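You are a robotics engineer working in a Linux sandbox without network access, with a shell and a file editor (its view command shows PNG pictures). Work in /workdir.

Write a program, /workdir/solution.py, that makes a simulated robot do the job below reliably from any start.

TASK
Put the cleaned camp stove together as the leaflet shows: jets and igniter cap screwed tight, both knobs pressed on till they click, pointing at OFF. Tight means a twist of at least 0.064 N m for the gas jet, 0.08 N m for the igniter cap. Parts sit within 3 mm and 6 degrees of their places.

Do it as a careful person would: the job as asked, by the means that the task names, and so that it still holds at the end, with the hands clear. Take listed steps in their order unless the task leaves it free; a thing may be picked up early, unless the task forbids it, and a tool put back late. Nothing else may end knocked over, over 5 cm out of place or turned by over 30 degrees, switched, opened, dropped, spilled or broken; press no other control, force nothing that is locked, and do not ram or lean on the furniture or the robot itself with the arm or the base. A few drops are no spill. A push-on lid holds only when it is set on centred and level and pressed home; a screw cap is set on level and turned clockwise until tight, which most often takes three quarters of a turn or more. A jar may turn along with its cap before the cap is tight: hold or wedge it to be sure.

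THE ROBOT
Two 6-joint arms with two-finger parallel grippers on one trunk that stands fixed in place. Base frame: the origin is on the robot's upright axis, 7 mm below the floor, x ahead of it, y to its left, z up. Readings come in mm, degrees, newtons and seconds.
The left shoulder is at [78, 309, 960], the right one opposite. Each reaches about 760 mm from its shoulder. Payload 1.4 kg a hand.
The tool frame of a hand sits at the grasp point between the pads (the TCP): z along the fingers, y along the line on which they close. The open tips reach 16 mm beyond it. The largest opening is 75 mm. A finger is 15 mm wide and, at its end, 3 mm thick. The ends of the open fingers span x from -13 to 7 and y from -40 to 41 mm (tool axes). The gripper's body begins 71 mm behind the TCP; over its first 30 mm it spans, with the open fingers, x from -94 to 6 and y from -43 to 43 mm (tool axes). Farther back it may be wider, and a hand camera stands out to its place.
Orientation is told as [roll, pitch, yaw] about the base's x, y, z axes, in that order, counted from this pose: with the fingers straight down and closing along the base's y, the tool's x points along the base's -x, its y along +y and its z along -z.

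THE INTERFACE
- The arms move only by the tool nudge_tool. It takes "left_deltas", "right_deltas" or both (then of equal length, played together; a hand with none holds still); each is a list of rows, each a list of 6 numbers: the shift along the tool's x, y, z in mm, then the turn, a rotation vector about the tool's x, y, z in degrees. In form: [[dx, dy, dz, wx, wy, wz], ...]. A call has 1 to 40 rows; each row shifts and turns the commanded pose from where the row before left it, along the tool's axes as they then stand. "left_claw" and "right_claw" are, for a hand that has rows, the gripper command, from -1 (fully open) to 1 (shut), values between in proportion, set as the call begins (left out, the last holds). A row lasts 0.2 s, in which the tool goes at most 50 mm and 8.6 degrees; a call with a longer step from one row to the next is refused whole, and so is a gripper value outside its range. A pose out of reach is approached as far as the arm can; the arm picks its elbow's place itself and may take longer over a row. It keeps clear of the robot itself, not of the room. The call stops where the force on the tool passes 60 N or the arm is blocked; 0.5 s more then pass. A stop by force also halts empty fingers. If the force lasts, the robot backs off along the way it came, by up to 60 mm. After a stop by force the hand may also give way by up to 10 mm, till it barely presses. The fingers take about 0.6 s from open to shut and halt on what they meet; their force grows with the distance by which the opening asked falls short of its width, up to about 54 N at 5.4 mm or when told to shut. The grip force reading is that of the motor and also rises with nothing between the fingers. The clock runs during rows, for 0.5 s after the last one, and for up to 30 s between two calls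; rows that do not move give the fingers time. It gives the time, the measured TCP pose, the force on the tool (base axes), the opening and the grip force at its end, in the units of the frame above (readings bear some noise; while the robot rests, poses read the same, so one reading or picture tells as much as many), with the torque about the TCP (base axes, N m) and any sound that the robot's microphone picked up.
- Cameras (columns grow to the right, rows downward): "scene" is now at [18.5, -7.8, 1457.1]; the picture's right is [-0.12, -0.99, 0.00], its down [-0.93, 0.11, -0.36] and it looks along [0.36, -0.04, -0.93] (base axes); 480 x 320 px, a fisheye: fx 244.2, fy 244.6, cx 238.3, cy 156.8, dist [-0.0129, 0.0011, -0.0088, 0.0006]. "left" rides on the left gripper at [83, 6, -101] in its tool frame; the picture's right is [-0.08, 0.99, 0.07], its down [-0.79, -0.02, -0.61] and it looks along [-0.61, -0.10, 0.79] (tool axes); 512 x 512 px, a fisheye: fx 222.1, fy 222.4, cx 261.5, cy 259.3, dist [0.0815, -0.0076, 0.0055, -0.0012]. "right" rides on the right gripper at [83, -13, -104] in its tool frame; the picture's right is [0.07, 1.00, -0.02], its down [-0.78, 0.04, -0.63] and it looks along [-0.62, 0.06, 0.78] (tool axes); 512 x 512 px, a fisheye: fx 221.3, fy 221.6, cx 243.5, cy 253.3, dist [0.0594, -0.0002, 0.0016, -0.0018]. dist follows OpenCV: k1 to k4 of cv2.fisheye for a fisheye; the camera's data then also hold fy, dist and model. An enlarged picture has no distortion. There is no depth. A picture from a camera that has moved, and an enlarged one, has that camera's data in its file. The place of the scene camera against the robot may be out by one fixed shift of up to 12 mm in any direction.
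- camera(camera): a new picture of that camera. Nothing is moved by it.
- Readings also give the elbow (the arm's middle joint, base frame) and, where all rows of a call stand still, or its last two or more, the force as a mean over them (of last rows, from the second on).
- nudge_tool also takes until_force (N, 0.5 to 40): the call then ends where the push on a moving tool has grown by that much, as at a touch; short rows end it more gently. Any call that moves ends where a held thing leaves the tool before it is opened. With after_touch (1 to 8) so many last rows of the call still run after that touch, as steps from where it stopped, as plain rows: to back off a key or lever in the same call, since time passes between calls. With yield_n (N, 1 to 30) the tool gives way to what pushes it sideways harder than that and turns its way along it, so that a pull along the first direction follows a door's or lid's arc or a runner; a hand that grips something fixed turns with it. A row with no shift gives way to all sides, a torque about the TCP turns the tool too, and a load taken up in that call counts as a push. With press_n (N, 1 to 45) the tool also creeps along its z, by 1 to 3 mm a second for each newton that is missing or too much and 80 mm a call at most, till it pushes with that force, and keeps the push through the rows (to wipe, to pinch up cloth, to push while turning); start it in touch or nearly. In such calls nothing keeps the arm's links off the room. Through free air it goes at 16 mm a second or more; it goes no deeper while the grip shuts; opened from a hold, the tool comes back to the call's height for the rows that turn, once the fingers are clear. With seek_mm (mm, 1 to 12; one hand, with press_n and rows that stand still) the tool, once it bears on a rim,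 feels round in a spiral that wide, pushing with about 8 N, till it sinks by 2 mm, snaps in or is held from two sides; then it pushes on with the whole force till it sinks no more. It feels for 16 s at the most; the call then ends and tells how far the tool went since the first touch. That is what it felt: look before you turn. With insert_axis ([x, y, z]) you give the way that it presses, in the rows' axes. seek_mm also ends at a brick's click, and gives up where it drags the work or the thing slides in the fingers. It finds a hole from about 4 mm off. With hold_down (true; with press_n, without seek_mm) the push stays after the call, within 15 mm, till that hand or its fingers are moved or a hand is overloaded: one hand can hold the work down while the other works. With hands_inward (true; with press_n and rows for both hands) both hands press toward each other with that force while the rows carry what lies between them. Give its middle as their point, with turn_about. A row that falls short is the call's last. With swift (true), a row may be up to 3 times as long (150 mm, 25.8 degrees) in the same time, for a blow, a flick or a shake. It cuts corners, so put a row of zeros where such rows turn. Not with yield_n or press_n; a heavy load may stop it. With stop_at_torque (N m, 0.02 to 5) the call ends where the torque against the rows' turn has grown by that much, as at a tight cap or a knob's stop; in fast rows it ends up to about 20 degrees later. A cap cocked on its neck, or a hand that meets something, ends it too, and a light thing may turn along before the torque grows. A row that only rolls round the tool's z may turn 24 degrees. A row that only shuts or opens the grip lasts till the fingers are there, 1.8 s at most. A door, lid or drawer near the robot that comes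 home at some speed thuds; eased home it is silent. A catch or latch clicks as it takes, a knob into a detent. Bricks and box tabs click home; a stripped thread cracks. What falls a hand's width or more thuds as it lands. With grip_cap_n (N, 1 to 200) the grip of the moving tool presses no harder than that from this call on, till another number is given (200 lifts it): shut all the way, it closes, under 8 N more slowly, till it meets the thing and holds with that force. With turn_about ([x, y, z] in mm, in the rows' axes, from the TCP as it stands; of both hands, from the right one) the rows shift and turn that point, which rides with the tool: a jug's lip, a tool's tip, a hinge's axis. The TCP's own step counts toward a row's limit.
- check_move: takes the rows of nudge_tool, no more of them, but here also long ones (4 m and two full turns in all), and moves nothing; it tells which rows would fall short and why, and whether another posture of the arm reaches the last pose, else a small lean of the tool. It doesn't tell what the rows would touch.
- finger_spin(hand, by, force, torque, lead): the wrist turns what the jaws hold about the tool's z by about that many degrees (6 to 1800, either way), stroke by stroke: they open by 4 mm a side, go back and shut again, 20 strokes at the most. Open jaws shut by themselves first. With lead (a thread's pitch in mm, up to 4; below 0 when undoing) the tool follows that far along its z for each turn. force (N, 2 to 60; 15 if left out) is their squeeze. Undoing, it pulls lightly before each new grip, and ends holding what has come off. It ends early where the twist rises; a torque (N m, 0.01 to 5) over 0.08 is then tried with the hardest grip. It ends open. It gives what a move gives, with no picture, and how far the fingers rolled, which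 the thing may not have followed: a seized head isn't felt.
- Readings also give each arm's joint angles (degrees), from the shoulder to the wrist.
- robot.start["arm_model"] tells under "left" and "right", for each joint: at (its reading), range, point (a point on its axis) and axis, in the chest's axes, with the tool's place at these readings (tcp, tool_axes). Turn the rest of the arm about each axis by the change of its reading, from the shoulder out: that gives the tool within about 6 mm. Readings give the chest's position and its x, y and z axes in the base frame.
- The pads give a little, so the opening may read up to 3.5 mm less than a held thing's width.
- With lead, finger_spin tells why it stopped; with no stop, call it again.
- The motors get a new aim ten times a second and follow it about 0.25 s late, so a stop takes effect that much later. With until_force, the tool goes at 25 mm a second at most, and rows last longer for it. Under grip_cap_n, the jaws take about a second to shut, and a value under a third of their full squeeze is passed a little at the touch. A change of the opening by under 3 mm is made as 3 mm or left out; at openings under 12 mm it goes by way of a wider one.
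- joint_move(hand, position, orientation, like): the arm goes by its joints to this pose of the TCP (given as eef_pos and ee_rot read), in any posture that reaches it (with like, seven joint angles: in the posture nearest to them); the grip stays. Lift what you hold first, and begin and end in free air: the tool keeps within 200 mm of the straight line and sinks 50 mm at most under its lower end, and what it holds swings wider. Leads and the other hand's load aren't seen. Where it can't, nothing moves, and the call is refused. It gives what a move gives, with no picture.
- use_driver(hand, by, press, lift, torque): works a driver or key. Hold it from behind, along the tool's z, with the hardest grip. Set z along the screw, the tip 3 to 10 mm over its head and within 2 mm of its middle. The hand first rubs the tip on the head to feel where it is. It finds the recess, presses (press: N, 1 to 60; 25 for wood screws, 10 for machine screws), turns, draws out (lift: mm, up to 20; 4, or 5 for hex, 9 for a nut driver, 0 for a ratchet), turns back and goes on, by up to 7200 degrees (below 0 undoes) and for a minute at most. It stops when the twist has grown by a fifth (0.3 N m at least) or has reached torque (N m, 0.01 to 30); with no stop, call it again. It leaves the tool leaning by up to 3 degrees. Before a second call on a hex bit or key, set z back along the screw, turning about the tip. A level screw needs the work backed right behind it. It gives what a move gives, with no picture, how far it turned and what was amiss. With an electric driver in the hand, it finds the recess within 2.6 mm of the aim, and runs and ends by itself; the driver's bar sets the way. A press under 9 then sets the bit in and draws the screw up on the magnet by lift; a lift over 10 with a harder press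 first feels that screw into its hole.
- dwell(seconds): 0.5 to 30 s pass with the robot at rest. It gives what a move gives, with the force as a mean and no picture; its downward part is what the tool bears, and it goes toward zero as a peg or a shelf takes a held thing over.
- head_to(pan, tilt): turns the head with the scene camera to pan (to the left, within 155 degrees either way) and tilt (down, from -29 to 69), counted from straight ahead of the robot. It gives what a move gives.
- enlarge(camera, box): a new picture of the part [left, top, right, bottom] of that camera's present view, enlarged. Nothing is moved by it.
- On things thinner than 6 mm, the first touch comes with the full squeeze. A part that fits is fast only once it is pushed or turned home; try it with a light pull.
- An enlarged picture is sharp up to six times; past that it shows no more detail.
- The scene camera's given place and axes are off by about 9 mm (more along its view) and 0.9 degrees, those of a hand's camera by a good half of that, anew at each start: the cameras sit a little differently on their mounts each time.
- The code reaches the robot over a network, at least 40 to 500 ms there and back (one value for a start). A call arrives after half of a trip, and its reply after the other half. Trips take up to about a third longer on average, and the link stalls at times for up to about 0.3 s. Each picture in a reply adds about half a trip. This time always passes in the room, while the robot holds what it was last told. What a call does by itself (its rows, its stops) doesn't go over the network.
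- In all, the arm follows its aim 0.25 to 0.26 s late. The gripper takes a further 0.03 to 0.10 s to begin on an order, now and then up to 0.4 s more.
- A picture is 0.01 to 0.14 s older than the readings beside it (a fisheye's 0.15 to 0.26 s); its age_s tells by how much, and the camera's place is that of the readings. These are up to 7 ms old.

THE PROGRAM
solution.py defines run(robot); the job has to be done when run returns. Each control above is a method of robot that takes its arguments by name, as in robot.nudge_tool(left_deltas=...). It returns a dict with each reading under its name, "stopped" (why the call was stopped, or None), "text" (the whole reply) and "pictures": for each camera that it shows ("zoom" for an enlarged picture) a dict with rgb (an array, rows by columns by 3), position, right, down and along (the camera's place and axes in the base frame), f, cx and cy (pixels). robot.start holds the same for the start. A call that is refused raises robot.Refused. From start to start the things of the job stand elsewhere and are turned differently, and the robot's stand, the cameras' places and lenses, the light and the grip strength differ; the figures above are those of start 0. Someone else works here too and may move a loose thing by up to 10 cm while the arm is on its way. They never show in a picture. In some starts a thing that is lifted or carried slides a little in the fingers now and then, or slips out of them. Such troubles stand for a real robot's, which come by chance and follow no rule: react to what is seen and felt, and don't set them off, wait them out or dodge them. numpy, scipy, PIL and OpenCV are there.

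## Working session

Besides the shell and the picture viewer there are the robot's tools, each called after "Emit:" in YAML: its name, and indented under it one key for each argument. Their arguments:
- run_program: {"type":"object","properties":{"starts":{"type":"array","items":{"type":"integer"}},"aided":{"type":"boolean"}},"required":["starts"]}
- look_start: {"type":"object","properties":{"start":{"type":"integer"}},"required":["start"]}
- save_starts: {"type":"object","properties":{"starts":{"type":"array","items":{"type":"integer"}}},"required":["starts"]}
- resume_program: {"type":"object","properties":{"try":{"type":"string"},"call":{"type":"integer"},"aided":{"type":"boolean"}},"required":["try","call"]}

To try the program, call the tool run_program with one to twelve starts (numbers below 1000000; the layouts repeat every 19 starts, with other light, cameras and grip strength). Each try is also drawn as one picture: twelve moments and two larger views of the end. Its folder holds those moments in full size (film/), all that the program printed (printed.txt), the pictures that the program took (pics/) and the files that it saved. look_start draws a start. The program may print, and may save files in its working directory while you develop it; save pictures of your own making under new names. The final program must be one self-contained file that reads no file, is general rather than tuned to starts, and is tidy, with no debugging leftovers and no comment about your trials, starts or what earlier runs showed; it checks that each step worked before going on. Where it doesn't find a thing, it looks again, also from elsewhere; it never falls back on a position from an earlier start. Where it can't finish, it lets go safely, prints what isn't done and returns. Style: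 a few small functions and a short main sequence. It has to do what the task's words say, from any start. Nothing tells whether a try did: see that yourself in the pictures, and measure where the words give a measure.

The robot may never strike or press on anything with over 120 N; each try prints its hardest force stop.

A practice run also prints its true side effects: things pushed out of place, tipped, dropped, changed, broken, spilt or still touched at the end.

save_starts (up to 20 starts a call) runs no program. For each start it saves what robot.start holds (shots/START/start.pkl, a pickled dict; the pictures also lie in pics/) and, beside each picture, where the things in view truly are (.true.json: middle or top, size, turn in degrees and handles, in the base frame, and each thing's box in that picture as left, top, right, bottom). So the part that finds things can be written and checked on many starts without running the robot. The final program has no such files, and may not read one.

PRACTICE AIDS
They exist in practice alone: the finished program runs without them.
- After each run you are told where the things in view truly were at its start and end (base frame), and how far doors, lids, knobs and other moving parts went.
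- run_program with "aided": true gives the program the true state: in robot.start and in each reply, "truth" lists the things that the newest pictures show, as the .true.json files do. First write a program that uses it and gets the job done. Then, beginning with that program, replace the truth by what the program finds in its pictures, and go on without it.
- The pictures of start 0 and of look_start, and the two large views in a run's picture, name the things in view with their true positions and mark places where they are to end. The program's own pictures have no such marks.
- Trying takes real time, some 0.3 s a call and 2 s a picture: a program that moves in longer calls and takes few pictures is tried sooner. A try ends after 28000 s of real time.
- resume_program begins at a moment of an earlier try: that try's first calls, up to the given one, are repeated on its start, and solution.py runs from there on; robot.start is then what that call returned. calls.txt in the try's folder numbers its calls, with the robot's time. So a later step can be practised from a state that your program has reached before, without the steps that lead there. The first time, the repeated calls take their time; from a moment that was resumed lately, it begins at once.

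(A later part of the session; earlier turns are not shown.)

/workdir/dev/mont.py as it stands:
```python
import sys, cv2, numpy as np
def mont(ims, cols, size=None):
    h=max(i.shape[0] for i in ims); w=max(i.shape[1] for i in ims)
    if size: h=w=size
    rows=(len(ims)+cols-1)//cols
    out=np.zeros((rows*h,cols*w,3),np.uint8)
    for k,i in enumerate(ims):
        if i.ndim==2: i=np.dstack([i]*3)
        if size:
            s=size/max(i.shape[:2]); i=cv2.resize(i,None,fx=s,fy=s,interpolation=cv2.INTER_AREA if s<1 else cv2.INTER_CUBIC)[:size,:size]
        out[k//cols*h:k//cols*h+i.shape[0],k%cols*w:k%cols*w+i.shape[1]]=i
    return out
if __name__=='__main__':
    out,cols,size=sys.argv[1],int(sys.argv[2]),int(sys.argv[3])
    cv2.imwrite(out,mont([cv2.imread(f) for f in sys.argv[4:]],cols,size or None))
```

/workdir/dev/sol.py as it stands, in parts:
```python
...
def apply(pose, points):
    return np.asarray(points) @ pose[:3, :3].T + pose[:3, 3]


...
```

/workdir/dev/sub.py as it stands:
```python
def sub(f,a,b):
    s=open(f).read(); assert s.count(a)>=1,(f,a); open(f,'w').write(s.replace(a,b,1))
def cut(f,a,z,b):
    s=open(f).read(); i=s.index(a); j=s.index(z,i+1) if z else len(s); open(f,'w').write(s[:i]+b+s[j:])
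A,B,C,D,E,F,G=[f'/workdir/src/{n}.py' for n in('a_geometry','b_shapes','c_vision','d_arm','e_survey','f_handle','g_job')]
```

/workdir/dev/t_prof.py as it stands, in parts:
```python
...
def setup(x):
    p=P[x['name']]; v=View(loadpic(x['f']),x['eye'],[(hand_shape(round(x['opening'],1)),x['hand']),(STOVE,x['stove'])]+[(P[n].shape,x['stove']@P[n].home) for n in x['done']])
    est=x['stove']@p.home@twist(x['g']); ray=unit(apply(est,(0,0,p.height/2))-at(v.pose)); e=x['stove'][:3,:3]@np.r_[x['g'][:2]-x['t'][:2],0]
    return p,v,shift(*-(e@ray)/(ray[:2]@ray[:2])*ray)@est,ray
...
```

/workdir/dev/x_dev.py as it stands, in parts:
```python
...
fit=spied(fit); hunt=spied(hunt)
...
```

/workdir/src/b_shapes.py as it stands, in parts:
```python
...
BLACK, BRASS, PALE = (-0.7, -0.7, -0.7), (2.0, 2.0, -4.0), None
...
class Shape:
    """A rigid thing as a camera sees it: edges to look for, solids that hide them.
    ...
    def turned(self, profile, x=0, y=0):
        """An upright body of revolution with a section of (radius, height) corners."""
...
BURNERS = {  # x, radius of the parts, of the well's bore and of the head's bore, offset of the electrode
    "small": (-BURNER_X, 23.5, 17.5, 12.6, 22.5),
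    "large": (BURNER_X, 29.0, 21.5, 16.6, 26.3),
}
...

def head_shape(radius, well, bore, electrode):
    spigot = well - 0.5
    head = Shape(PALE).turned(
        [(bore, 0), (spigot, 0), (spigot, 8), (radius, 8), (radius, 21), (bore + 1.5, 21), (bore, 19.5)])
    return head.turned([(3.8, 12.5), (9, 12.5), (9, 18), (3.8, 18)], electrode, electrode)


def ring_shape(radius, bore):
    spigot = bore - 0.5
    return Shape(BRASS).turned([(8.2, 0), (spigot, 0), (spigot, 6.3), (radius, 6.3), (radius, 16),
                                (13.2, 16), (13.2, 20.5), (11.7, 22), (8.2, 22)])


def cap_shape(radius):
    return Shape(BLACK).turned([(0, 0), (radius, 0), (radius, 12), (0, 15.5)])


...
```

```bash
cd /workdir; cat src/g_job.py; cat dev/x_dev.py dev/x_a.py dev/build.py; cd dev; OMP_NUM_THREADS=1 timeout 500 python3 t_prof.py 'small burner head' 'large burner head' 'small flame ring' 'large flame ring'
```

```text
# ----------------------------------------------------------------- the job

REACH = 635  # the farthest from a shoulder's upright axis that a hand can work


def shove(arms, way, lift):
    """Move the tools along a level way against friction, with so large a share of the force upwards too."""
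    starts, force, gone, heading = [arm.pose for arm in arms], 4, 0, unit(way)
    for _ in range(40):
        ahead = min(gone + 15, norm(way) + 2)
        for arm, start in zip(arms, starts):
            angles = arm.solve(shift(*ahead * heading) @ start, arm.angles)[0]
            arm.glide(arm.pushing(angles, force / len(arms) * (heading + lift * UP)), 4, rest=1)
        moves = np.array([at(arm.pose) - at(start) for arm, start in zip(arms, starts)])
        log("shove", round(force, 1), moves.ravel(), *map(ft, arms))
        gone = moves.mean(axis=0) @ heading
        force += 0.15 * (ahead - gone)
        if gone > norm(way) - 2 or np.abs(moves[:, 2]).max() > 12 or force > 40:
            break
    for arm in arms:
        arm.glide(arm.angles, 6)


def pull_stove(bench, way):
    """Draw the stove along by the well of its nearer burner."""
    x, _, bore, _, _ = min(BURNERS.values(), key=lambda burner: apply(bench.stove, (burner[0], 0, 0))[0])
    well, opening = apply(bench.stove, (x, 0, 0)), 2 * bore + 22
    points = bench.obstacles()
    arm, pose = easiest_reach(bench.arms, well, (opening - 8, opening), points[norm(points - well, axis=1) > bore + 7])
    grasp = inv(bench.stove) @ pose
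    log("PULL", arm.name, tool_numbers(pose), way)
    travel(bench, arm, shift(0, 0, 35) @ pose, opening=opening)
    trace_stove(bench, [arm.wide_view()], well)
    arm.move(shift(0, 0, 28) @ bench.stove @ grasp, bench.stove @ grasp, step=5)
    arm.glide(arm.pushing(arm.aim, -6 * UP), 3)
    arm.follow([], rest=3, opening=0)
    shove([arm], way, lift=0.55)
    arm.release(opening, 35)


def push_stove(bench, way):
    """Push the stove along with the fingertips of both hands against its near end."""
    near = -185 * np.sign(way @ bench.stove[:3, 0])
    points = sorted(apply(bench.stove, [(near, -106, -33), (near, 44, -33)]), key=lambda point: -point[1])
    for arm, point in zip(bench.arms, points):
        yaws, lean = arm.heading(point) * np.arange(0.6, 1.1, 0.1), np.clip((arm.span(point) - 190) / 4, 10, 40)
        _, pose = easiest_reach([arm], point, (10, 10), bench.obstacles(), yaws, [lean - 5, lean])
        log("PUSH", arm.name, tool_numbers(pose), way)
        travel(bench, arm, pose, opening=10)
        arm.move(shift(*14 * unit(way)) @ pose, step=5)
    try:
        shove(bench.arms, way, lift=0)
    finally:
        for arm in bench.arms:
            arm.move(shift(*-25 * unit(way)) @ arm.pose, step=10)


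def bring_within_reach(bench):
    """Draw the stove towards the robot, just so far that a hand can work at each of its places."""
    def workable(stove):
        spans = [min(arm.span(at(stove @ part.home)) for arm in bench.arms) + 14 * part.screwed for part in bench.parts]
        skins = np.concatenate([apply(stove @ part.home, part.shape.skin) for part in bench.parts])
        return max(spans) < REACH and bench.headroom(skins) > 20

    for _ in range(4):
        for arm in bench.arms:
            calibrate(arm, bench.stove)
        pull = next((pull for pull in range(0, 160, 2) if workable(shift(-pull) @ bench.stove)), 0)
        if pull <= 6:
            return
        pull_stove(bench, np.array([-pull - 2.0, 0, 0]))
        survey(bench)
    raise Trouble("the stove does not come within reach")


def return_stove(bench, place):
    """Push the stove back to where it stood."""
    for _ in range(3):
        survey(bench)
        way = (place - at(bench.stove)) * (1, 1, 0)
        if norm(way) < 42:
            return
        push_stove(bench, way)
    raise Trouble("the stove is not back in its place")


def fetch(bench, part):
    """Bring a part to its home, by way of stopovers if need be, and keep hold of it. Tells whether it was loose."""
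    for detour in (2, 20, np.inf):
        transfer = plan_transfer(bench, part, detour)
        grip(bench, part, transfer.arm, transfer.grasp)
        if not lift(bench, part):
            return False
        if transfer.spot is None:
            seat(bench, part, transfer.turn)
            return True
        set_down(bench, part, transfer.spot @ transfer.turn)


def check(bench, part, height=0):
    """Make sure that the part, let go, sits in its place, or so high over it."""
    inspect(bench, part, at_home=True)
    aside, above, askew = misplacement(bench, part)
    log("RESTS" if height else "LEFT", part.name, rel(bench, part))
    if np.hypot(aside, max(above - height, 0)) > 2.6 or askew > 3.5:
        raise Trouble(f"the {part.name} sits badly")


def install(bench, part):
    """Put a part on, fasten it and check how it sits."""
    loose = fetch(bench, part)
    if part.screwed and loose:
        run_down(bench, part)
    if part.screwed:
        tighten(bench, part)
    let_go(part)
    if part.kind == "gas knob" and loose and not part.arm.clicked:
        check(bench, part, part.rest)
        press_on(bench, part)
    check(bench, part)


def put_back(bench, part):
    """Empty the hand safely: on a free spot, unless the part is in its place."""
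    aside, above, _ = misplacement(bench, part)
    if part.arm.holds(part) and part.arm.reading("finger_force") > 15 and (aside > 8 or above > part.rest + 4):
        with suppress(Trouble):
            set_down(bench, part, free_spot(bench, part, yaw_of(part.pose), [part.arm]))
    with suppress(Trouble):
        let_go(part)


def assemble(bench):
    for part in sorted(bench.parts, key=lambda part: (list(KINDS).index(part.kind), -at(bench.stove @ part.home)[0])):
        if part.done: continue
        for tries_left in reversed(range(5)):
            save(bench)
            try:
                install(bench, part)
                part.done = True
                break
            except Trouble as trouble:
                log("TROUBLE", trouble)
                if part.arm:
                    put_back(bench, part)
                if not tries_left:
                    raise
                survey(bench)


def run(robot):
    bench = Bench(robot)
    try:
        for arm in bench.arms:
            arm.halt()
        survey(bench)
        place = at(bench.stove)
        bring_within_reach(bench)
        sort_twins(bench)
        assemble(bench)
        return_stove(bench, place)
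    except (Trouble, robot.Refused) as trouble:
        undone = ", ".join(part.name for part in bench.parts if not part.done)
        print(f"Stopped because {trouble}. Not put on: {undone or 'nothing'}.")
        with suppress(Trouble, robot.Refused):
            bench.clear()
# ---- development harness
import pickle,sys,os,time,json
np.set_printoptions(precision=2,suppress=True,linewidth=200)
LOGF=open('log.txt','w'); os.makedirs('dbg',exist_ok=True)
def log(*a): print(f'[{DEV.n} t{DEV.t:.0f}]',*a,file=LOGF,flush=True)
class DEV: n=0; t=0; k=0; truth={}; robot=None; depth=0; frame=np.eye(4); sc=[]
class Spy:
    def __init__(s,robot): s.r=robot; s.start=robot.start; s.Refused=robot.Refused; DEV.robot=s
    def __getattr__(s,name):
        f=getattr(s.r,name)
        def g(**kw):
            try: r=f(**kw)
            except s.Refused as e: log('REFUSED',name,str(e)[:300]); raise
            DEV.n+=1; DEV.t=r.get('time_s',DEV.t)
            if r.get('truth'): DEV.truth=r['truth']
            if name not in('camera','enlarge'):
                extra=[l for l in r['text'].split('\n') if l and not l.startswith(('time_s','left_','right_','chest','head pan','left joints','right joints','stops so far'))]
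                if extra: log('  TEXT',name,' / '.join(extra)[:400])
            return r
        return g
def true_pose(t):
    n=t['name']; P=shift(t['centre'][0],t['centre'][1],t['foot_top_z'][0])@spin(t['yaw'])
    if n=='camp stove': return P@shift(0,18.3,50)
    if 'head' in n: return P@shift(-3.5,-3.5,0)
    return P
def truth(name,near=None):
    c=[t for t in DEV.truth if t['name'].endswith(name)]
    return true_pose(min(c,key=lambda t:0 if near is None else norm(at(true_pose(t))-near))) if c else None
def draw(view,items,col=(255,0,255)):
    img=np.uint8(np.clip(view.rgb,0,255))[...,::-1].copy()
    for shape,pose in items:
        p,w=shape.outline(apply(inv(pose),at(view.pose))); P=apply(pose,p); W=w@pose[:3,:3].T
        ok=view.covers(view.project(P))&~view.blocked(P); P,W=P[ok],W[ok]
        uv=view.project(P); t=unit(view.project(P+.05*W)-uv)*1.0
        for u,d in zip(uv,t): cv2.line(img,tuple(np.round((u-d)*16).astype(int)),tuple(np.round((u+d)*16).astype(int)),col,1,cv2.LINE_AA,4)
    return img
def spied(f):
    def g(views,shape,pose,*a,**k):
        DEV.depth+=1
        try: P,sc=f(views,shape,pose,*a,**k)
        finally: DEV.depth-=1
        if not DEV.depth:
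            DEV.k+=1; DEV.sc.append(sc); who=sys._getframe(1).f_code.co_name
            log(f'  fit#{DEV.k}',who,f'{sc:.2f}',untwist(about(-at(pose),P@inv(pose))))
            for i,v in enumerate(views):
                im=draw(v,[(shape,P)]); cv2.putText(im,f'{DEV.k} c{DEV.n} {who} {sc:.2f}',(4,16),0,.55,(0,255,255),2); cv2.imwrite(f'dbg/{DEV.k:04d}_{i}.jpg',im)
        return P,sc
    return g
fit=spied(fit); hunt=spied(hunt)
def plain(o): return {k:v for k,v in vars(o).items() if isinstance(v,(np.ndarray,float,int,bool,dict)) or v is None}
def dump(objs,**extra): pickle.dump(([plain(o) for o in objs],extra),open(f'state_{DEV.n}.pkl','wb')); log('STATE',DEV.n)
def restore(objs,path):
    d,extra=pickle.load(open(path,'rb')); DEV.n=int(path.split('_')[-1][:-4])
    for o,x in zip(objs,d): vars(o).update(x)
    return extra
def error(part,pose):
    pose=DEV.frame@pose; T=truth(part.kind,at(pose))
    if T is None: return None
    e=np.r_[at(pose)-at(T),wrap(yaw_of(pose)-yaw_of(T),part.period) if part.period else 0,tilt_of(pose)]
    return e.round(1)
def save(bench,**extra): dump(bench.arms+[bench.head],stove=bench.stove,trays=bench.trays,leaflet=bench.leaflet,level=bench.level,frame=DEV.frame,parts=[(p.pose,p.done,p.arm and bench.arms.index(p.arm)) for p in bench.parts],**extra)
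def load(robot,run,n):
    path=f'/workdir/runs/{run}'; robot.start=pickle.load(open(path+'/start.pkl','rb')); pickle.dump(robot.start,open('start.pkl','wb'))
    b=Bench(robot); x=restore(b.arms+[b.head],f'{path}/state_{n}.pkl'); b.stove=x['stove']; b.trays=x['trays']; b.leaflet=x.get('leaflet'); b.level=x.get('level',at(b.trays[0])[2]+50); DEV.frame=x.get('frame',np.eye(4))
    for p,(pose,d,a) in zip(b.parts,x['parts']): p.pose=pose; p.done=d; p.arm=None if a is None else b.arms[a]
    return b,x
def anchor(stove):
    T=truth('camp stove')
    if T is not None: DEV.frame=T@inv(stove); return 'ANCHOR',untwist(inv(stove)@T)
def quiet(f):
    def g(*a,**k):
        DEV.depth+=1
        try: return f(*a,**k)
        finally: DEV.depth-=1
    return g
spot=quiet(spot)
def rel(b,p,turn=np.eye(4)):
    T=truth(p.kind,at(p.pose)); S=truth('camp stove')
    g=untwist(inv(b.stove@p.home)@p.pose@inv(turn))
    return f'gap {g.round(1)} true {untwist(inv(S@p.home)@T).round(1)[[0,1,2,5]] if T is not None and S is not None else None} sc {np.array(DEV.sc[-2:])}'
def ft(a): return f"F {a.reading('force')} M {a.reading('moment')} lag {(a.sent-a.read).round(2)} open {a.opening} ff {a.reading('finger_force')}"
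_run=run
def run(robot):
    pickle.dump(robot.start,open('start.pkl','wb')); _run(Spy(robot))
import glob,sys
def source(): return '\n\n'.join(open(f).read() for f in sorted(glob.glob('/workdir/src/*.py')))
if __name__=='__main__':
    s=source(); open('/workdir/dev/sol.py','w').write(s)
    for f in sys.argv[1:]: s+='\n\n'+open(f'/workdir/dev/{f}.py').read()
    open('/workdir/solution.py','w').write(s); compile(s,'solution.py','exec')
small burner head
  0 r 12.6 z  0.0  dr  0.18 dz  0.14 n 1 trust 0.75
  0 r 12.6 z 19.5  dr -0.11 dz  0.07 n 28 trust 0.74
  0 r 14.1 z 21.0  dr -0.11 dz  0.16 n 44 trust 0.69
  0 r 17.0 z  0.0  dr -0.58 dz  0.53 n 12 trust 0.35
  0 r 23.5 z  8.0  dr -0.09 dz  0.96 n 31 trust 0.40
  0 r 23.5 z 21.0  dr -0.22 dz  0.14 n 65 trust 0.61
  1 r  3.8 z 18.0  dr -0.21 dz  0.00 n 7 trust 0.67
  1 r  9.0 z 12.5  dr -0.11 dz -0.12 n 3 trust 0.68
  1 r  9.0 z 18.0  dr -0.32 dz  0.16 n 18 trust 0.63
  0 r 23.5 z -1.0  dr  0.08 dz  0.00 n 7 trust 0.74
  1 r  9.0 z -1.0  dr -0.06 dz -0.00 n 2 trust 0.66
large burner head
  0 r 16.6 z  0.0  dr -0.23 dz  0.47 n 5 trust 0.56
  0 r 16.6 z 19.5  dr -0.14 dz -0.07 n 39 trust 0.72
  0 r 18.1 z 21.0  dr -0.22 dz  0.07 n 56 trust 0.65
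  0 r 21.0 z  0.0  dr -0.80 dz  0.46 n 12 trust 0.40
  0 r 29.0 z  8.0  dr -0.21 dz  0.97 n 38 trust 0.40
  0 r 29.0 z 21.0  dr -0.32 dz  0.01 n 83 trust 0.68
  1 r  3.8 z 12.5  dr  0.17 dz  0.39 n 1 trust 0.58
  1 r  3.8 z 18.0  dr -0.15 dz -0.13 n 6 trust 0.66
  1 r  9.0 z 12.5  dr -0.10 dz -0.40 n 4 trust 0.54
  1 r  9.0 z 18.0  dr -0.24 dz -0.04 n 16 trust 0.67
  0 r 29.0 z -1.0  dr -0.04 dz -0.00 n 10 trust 0.70
  1 r  9.0 z -1.0  dr -0.14 dz  0.00 n 2 trust 0.67
small flame ring
  0 r  8.2 z 22.0  dr -0.18 dz  0.09 n 25 trust 0.81
  0 r 11.7 z 22.0  dr -0.14 dz  0.23 n 36 trust 0.68
  0 r 12.1 z  0.0  dr -0.59 dz  0.51 n 2 trust 0.53
  0 r 13.2 z 16.0  dr -0.34 dz  0.10 n 20 trust 0.63
  0 r 13.2 z 20.5  dr -0.17 dz  0.16 n 29 trust 0.67
  0 r 23.5 z  6.3  dr -0.25 dz  0.76 n 29 trust 0.61
  0 r 23.5 z 16.0  dr -0.25 dz  0.20 n 60 trust 0.72
  0 r 13.2 z -1.0  dr -0.23 dz  0.00 n 3 trust 0.80
  0 r 23.5 z -1.0  dr -0.01 dz  0.00 n 6 trust 0.75
large flame ring
  0 r  8.2 z 22.0  dr -0.26 dz  0.22 n 25 trust 0.80
  0 r 11.7 z 22.0  dr -0.19 dz  0.40 n 36 trust 0.60
  0 r 13.2 z 16.0  dr -0.38 dz  0.28 n 20 trust 0.65
  0 r 13.2 z 20.5  dr -0.17 dz  0.32 n 30 trust 0.64
  0 r 16.1 z  0.0  dr -0.48 dz  0.80 n 2 trust 0.51
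  0 r 29.0 z  6.3  dr -0.30 dz  0.89 n 32 trust 0.53
  0 r 29.0 z 16.0  dr -0.28 dz  0.39 n 81 trust 0.73
  0 r 13.2 z -1.0  dr -0.25 dz  0.00 n 3 trust 0.77
  0 r 29.0 z -1.0  dr -0.05 dz  0.00 n 7 trust 0.71
```

```bash
cd /workdir/dev; nproc; cat tools.py | head -40; cat > t_refit.py <<'E'
from t_prof import *
import tools
def H(radius, well, bore, electrode):
    radius-=.2; bore-=.12; spigot=well-1.1
    head = Shape(PALE).turned([(bore, .5), (spigot, .5), (spigot, 9), (radius, 9), (radius, 21.1), (bore + 1.5, 21.1), (bore, 19.5)])
    return head.turned([(3.6, 12.4), (8.75, 12.4), (8.75, 18), (3.6, 18)], electrode, electrode)
def R(radius,bore):
    radius-=.25; spigot=bore-1
    return Shape(BRASS).turned([(8, .6), (spigot, .6), (spigot, 7.1), (radius, 7.1), (radius, 16.3),(13, 16.3), (13, 20.7), (11.5, 22.3), (8, 22.3)])
NEW={}
for s,(x,r,w,b,e) in BURNERS.items(): NEW[s+' burner head']=H(r,w,b,e); NEW[s+' flame ring']=R(r,b)
def one(x):
    p,v,T,ray=setup(x); out=[]
    for sh in (p.shape,NEW[p.name]):
        Q,sc=fit([v],sh,T,(3,3,3,1,1,2),[3,2,1,.5,.25],apply(T,(0,0,10)))
        out+=[(apply(Q,(0,0,10))-apply(T,(0,0,10)))@ray,sc]
    return out
if __name__=='__main__':
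  with Pool(2) as pool:
    for n in NEW:
        for st in ('hover','lowered','LEFT'):
            X=[x for x in D if x['name']==n and x['stage']==st][:40]
            if X: r=np.array(pool.map(one,X)); print(n,st,len(X),r.mean(0).round(2),r.std(0).round(2))
E
OMP_NUM_THREADS=1 timeout 550 python3 t_refit.py
```

```text
2
import sys,pickle,glob,time
sys.path.insert(0,'/workdir/dev')
import build
exec(compile(build.source(),'sol','exec'))
from mont import mont
np.set_printoptions(precision=2,suppress=True,linewidth=180)
def draw(view,items,scale=1,col=(255,0,255),img=None):
    if img is None: img=cv2.resize(np.uint8(np.clip(view.rgb,0,255)),None,fx=scale,fy=scale,interpolation=cv2.INTER_CUBIC)[...,::-1].copy()
    for shape,pose in items:
        p,w=shape.outline(apply(inv(pose),at(view.pose))); P=apply(pose,p); W=w@pose[:3,:3].T
        ok=view.covers(view.project(P))&~view.blocked(P); P,W=P[ok],W[ok]
        uv=view.project(P); t=unit(view.project(P+.05*W)-uv)*1.0
        for u,d in zip((uv+.5)*scale-.5,t):
            cv2.line(img,tuple(np.round((u-d)*16).astype(int)),tuple(np.round((u+d)*16).astype(int)),col,1,cv2.LINE_AA,4)
    return img
def true_pose(t):
    n=t['name']; P=shift(t['centre'][0],t['centre'][1],t['foot_top_z'][0])@spin(t['yaw'])
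    if n=='camp stove': return P@shift(0,18.3,50)
    if 'head' in n: return P@shift(-3.5,-3.5,0)
    return P
import json
def loadpic(f):
    d=json.load(open(f[:-4]+'.json')); d['rgb']=cv2.imread(f)[...,::-1]; return d
def fake(start):
    class R: pass
    R.start=pickle.load(open(f'/workdir/shots/{start}/start.pkl','rb')); return R
def state(run,n):
    class R: start=pickle.load(open(f'/workdir/runs/{run}/start.pkl','rb'))
    b=Bench(R); d,x=pickle.load(open(f'/workdir/runs/{run}/state_{n}.pkl','rb'))
    for o,v in zip(b.arms+[b.head],d): vars(o).update(v)
    b.stove=x['stove']; b.trays=x['trays']; b.leaflet=x.get('leaflet'); b.level=x.get('level',at(b.trays[0])[2]+50)
    for p,(pose,dn,a) in zip(b.parts,x['parts']): p.pose=pose; p.done=dn; p.arm=None if a is None else b.arms[a]
    return b
log=print
def triangulate(obs,guess=(700,0,850)):
    r=least_squares(lambda p:np.concatenate([v.project(p[None])[0]-uv for v,uv in obs]).astype(float),np.array(guess,float),diff_step=1e-3,x_scale=10); return r.x,np.abs(r.fun).max()

def picmap(d):
    fs=sorted((f for f in glob.glob(d+'/pics/*.png') if '/000_' not in f),key=lambda f:int(f.split('/')[-1].split('_')[0]))
    return dict(zip([int(l.split()[0]) for l in open(d+'/calls.txt') if 'camera' in l or 'enlarge' in l],fs))
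small burner head hover 22 [2.91 0.6  0.   0.64] [1.15 0.03 0.91 0.03]
small burner head lowered 21 [ 1.57  0.61 -0.4   0.65] [1.07 0.04 1.04 0.03]
small burner head LEFT 22 [ 0.75  0.58 -0.85  0.6 ] [0.9  0.04 0.93 0.04]
small flame ring hover 22 [2.55 0.7  0.46 0.71] [1.02 0.03 0.82 0.03]
small flame ring lowered 22 [2.07 0.69 0.48 0.7 ] [0.76 0.03 0.63 0.03]
small flame ring LEFT 22 [ 1.11  0.67 -0.37  0.68] [0.84 0.02 0.89 0.02]
large burner head hover 23 [2.32 0.59 0.28 0.63] [1.31 0.04 0.88 0.03]
large burner head lowered 23 [1.75 0.62 0.31 0.66] [1.13 0.03 0.92 0.03]
large burner head LEFT 22 [1.53 0.62 0.2  0.64] [1.04 0.04 1.02 0.04]
large flame ring hover 22 [2.32 0.67 0.51 0.69] [0.99 0.03 0.75 0.02]
large flame ring lowered 22 [2.08 0.67 0.8  0.68] [0.82 0.03 0.73 0.03]
large flame ring LEFT 22 [1.07 0.65 0.02 0.66] [0.86 0.03 0.86 0.03]
```

```bash
cd /workdir; PYTHONPATH=dev python3 - <<'E'
from sub import *
cut(B,'def head_shape','def cap_shape','''def head_shape(radius, well, bore, electrode):
    rim, spigot = radius - 0.2, well - 1.1
    head = Shape(PALE).turned(
        [(bore, 0.5), (spigot, 0.5), (spigot, 9), (rim, 9), (rim, 21.1), (bore + 1.5, 21.1), (bore, 19.5)])
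    return head.turned([(3.6, 12.4), (8.75, 12.4), (8.75, 18), (3.6, 18)], electrode, electrode)


def ring_shape(radius, bore):
    rim, spigot = radius - 0.3, bore - 0.9
    return Shape(BRASS).turned([(8, 0.6), (spigot, 0.6), (spigot, 7.1), (rim, 7.1), (rim, 16.3),
                                (13, 16.3), (13, 20.7), (11.5, 22.3), (8, 22.3)])


''')
sub(B,'23.5, 17.5, 12.6, 22.5','23.5, 17.5, 12.5, 22.5')
sub(B,'29.0, 21.5, 16.6, 26.3','29.0, 21.5, 16.5, 26.3')
E
sed -n 150,175p src/b_shapes.py; python3 dev/build.py x_dev x_a; df -h . | tail -1; du -sh runs
```

```text
def head_shape(radius, well, bore, electrode):
    rim, spigot = radius - 0.2, well - 1.1
    head = Shape(PALE).turned(
        [(bore, 0.5), (spigot, 0.5), (spigot, 9), (rim, 9), (rim, 21.1), (bore + 1.5, 21.1), (bore, 19.5)])
    return head.turned([(3.6, 12.4), (8.75, 12.4), (8.75, 18), (3.6, 18)], electrode, electrode)


def ring_shape(radius, bore):
    rim, spigot = radius - 0.3, bore - 0.9
    return Shape(BRASS).turned([(8, 0.6), (spigot, 0.6), (spigot, 7.1), (rim, 7.1), (rim, 16.3),
                                (13, 16.3), (13, 20.7), (11.5, 22.3), (8, 22.3)])


def cap_shape(radius):
    return Shape(BLACK).turned([(0, 0), (radius, 0), (radius, 12), (0, 15.5)])


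def support_shape():
    support = Shape(BLACK, 3.0)
    for yaw in range(0, 360, 90):
        support.block((59.3, -65, 0), (65, 65, 8), yaw=yaw)
        support.block((56.5, -2.5, 8), (65, 2.5, 41), yaw=yaw)
        support.block((33.6, -2.5, 40), (65, 2.5, 54), yaw=yaw)
    return support

/dev/vda        252G  8.8G   73G  11% /
6.1G	runs
```

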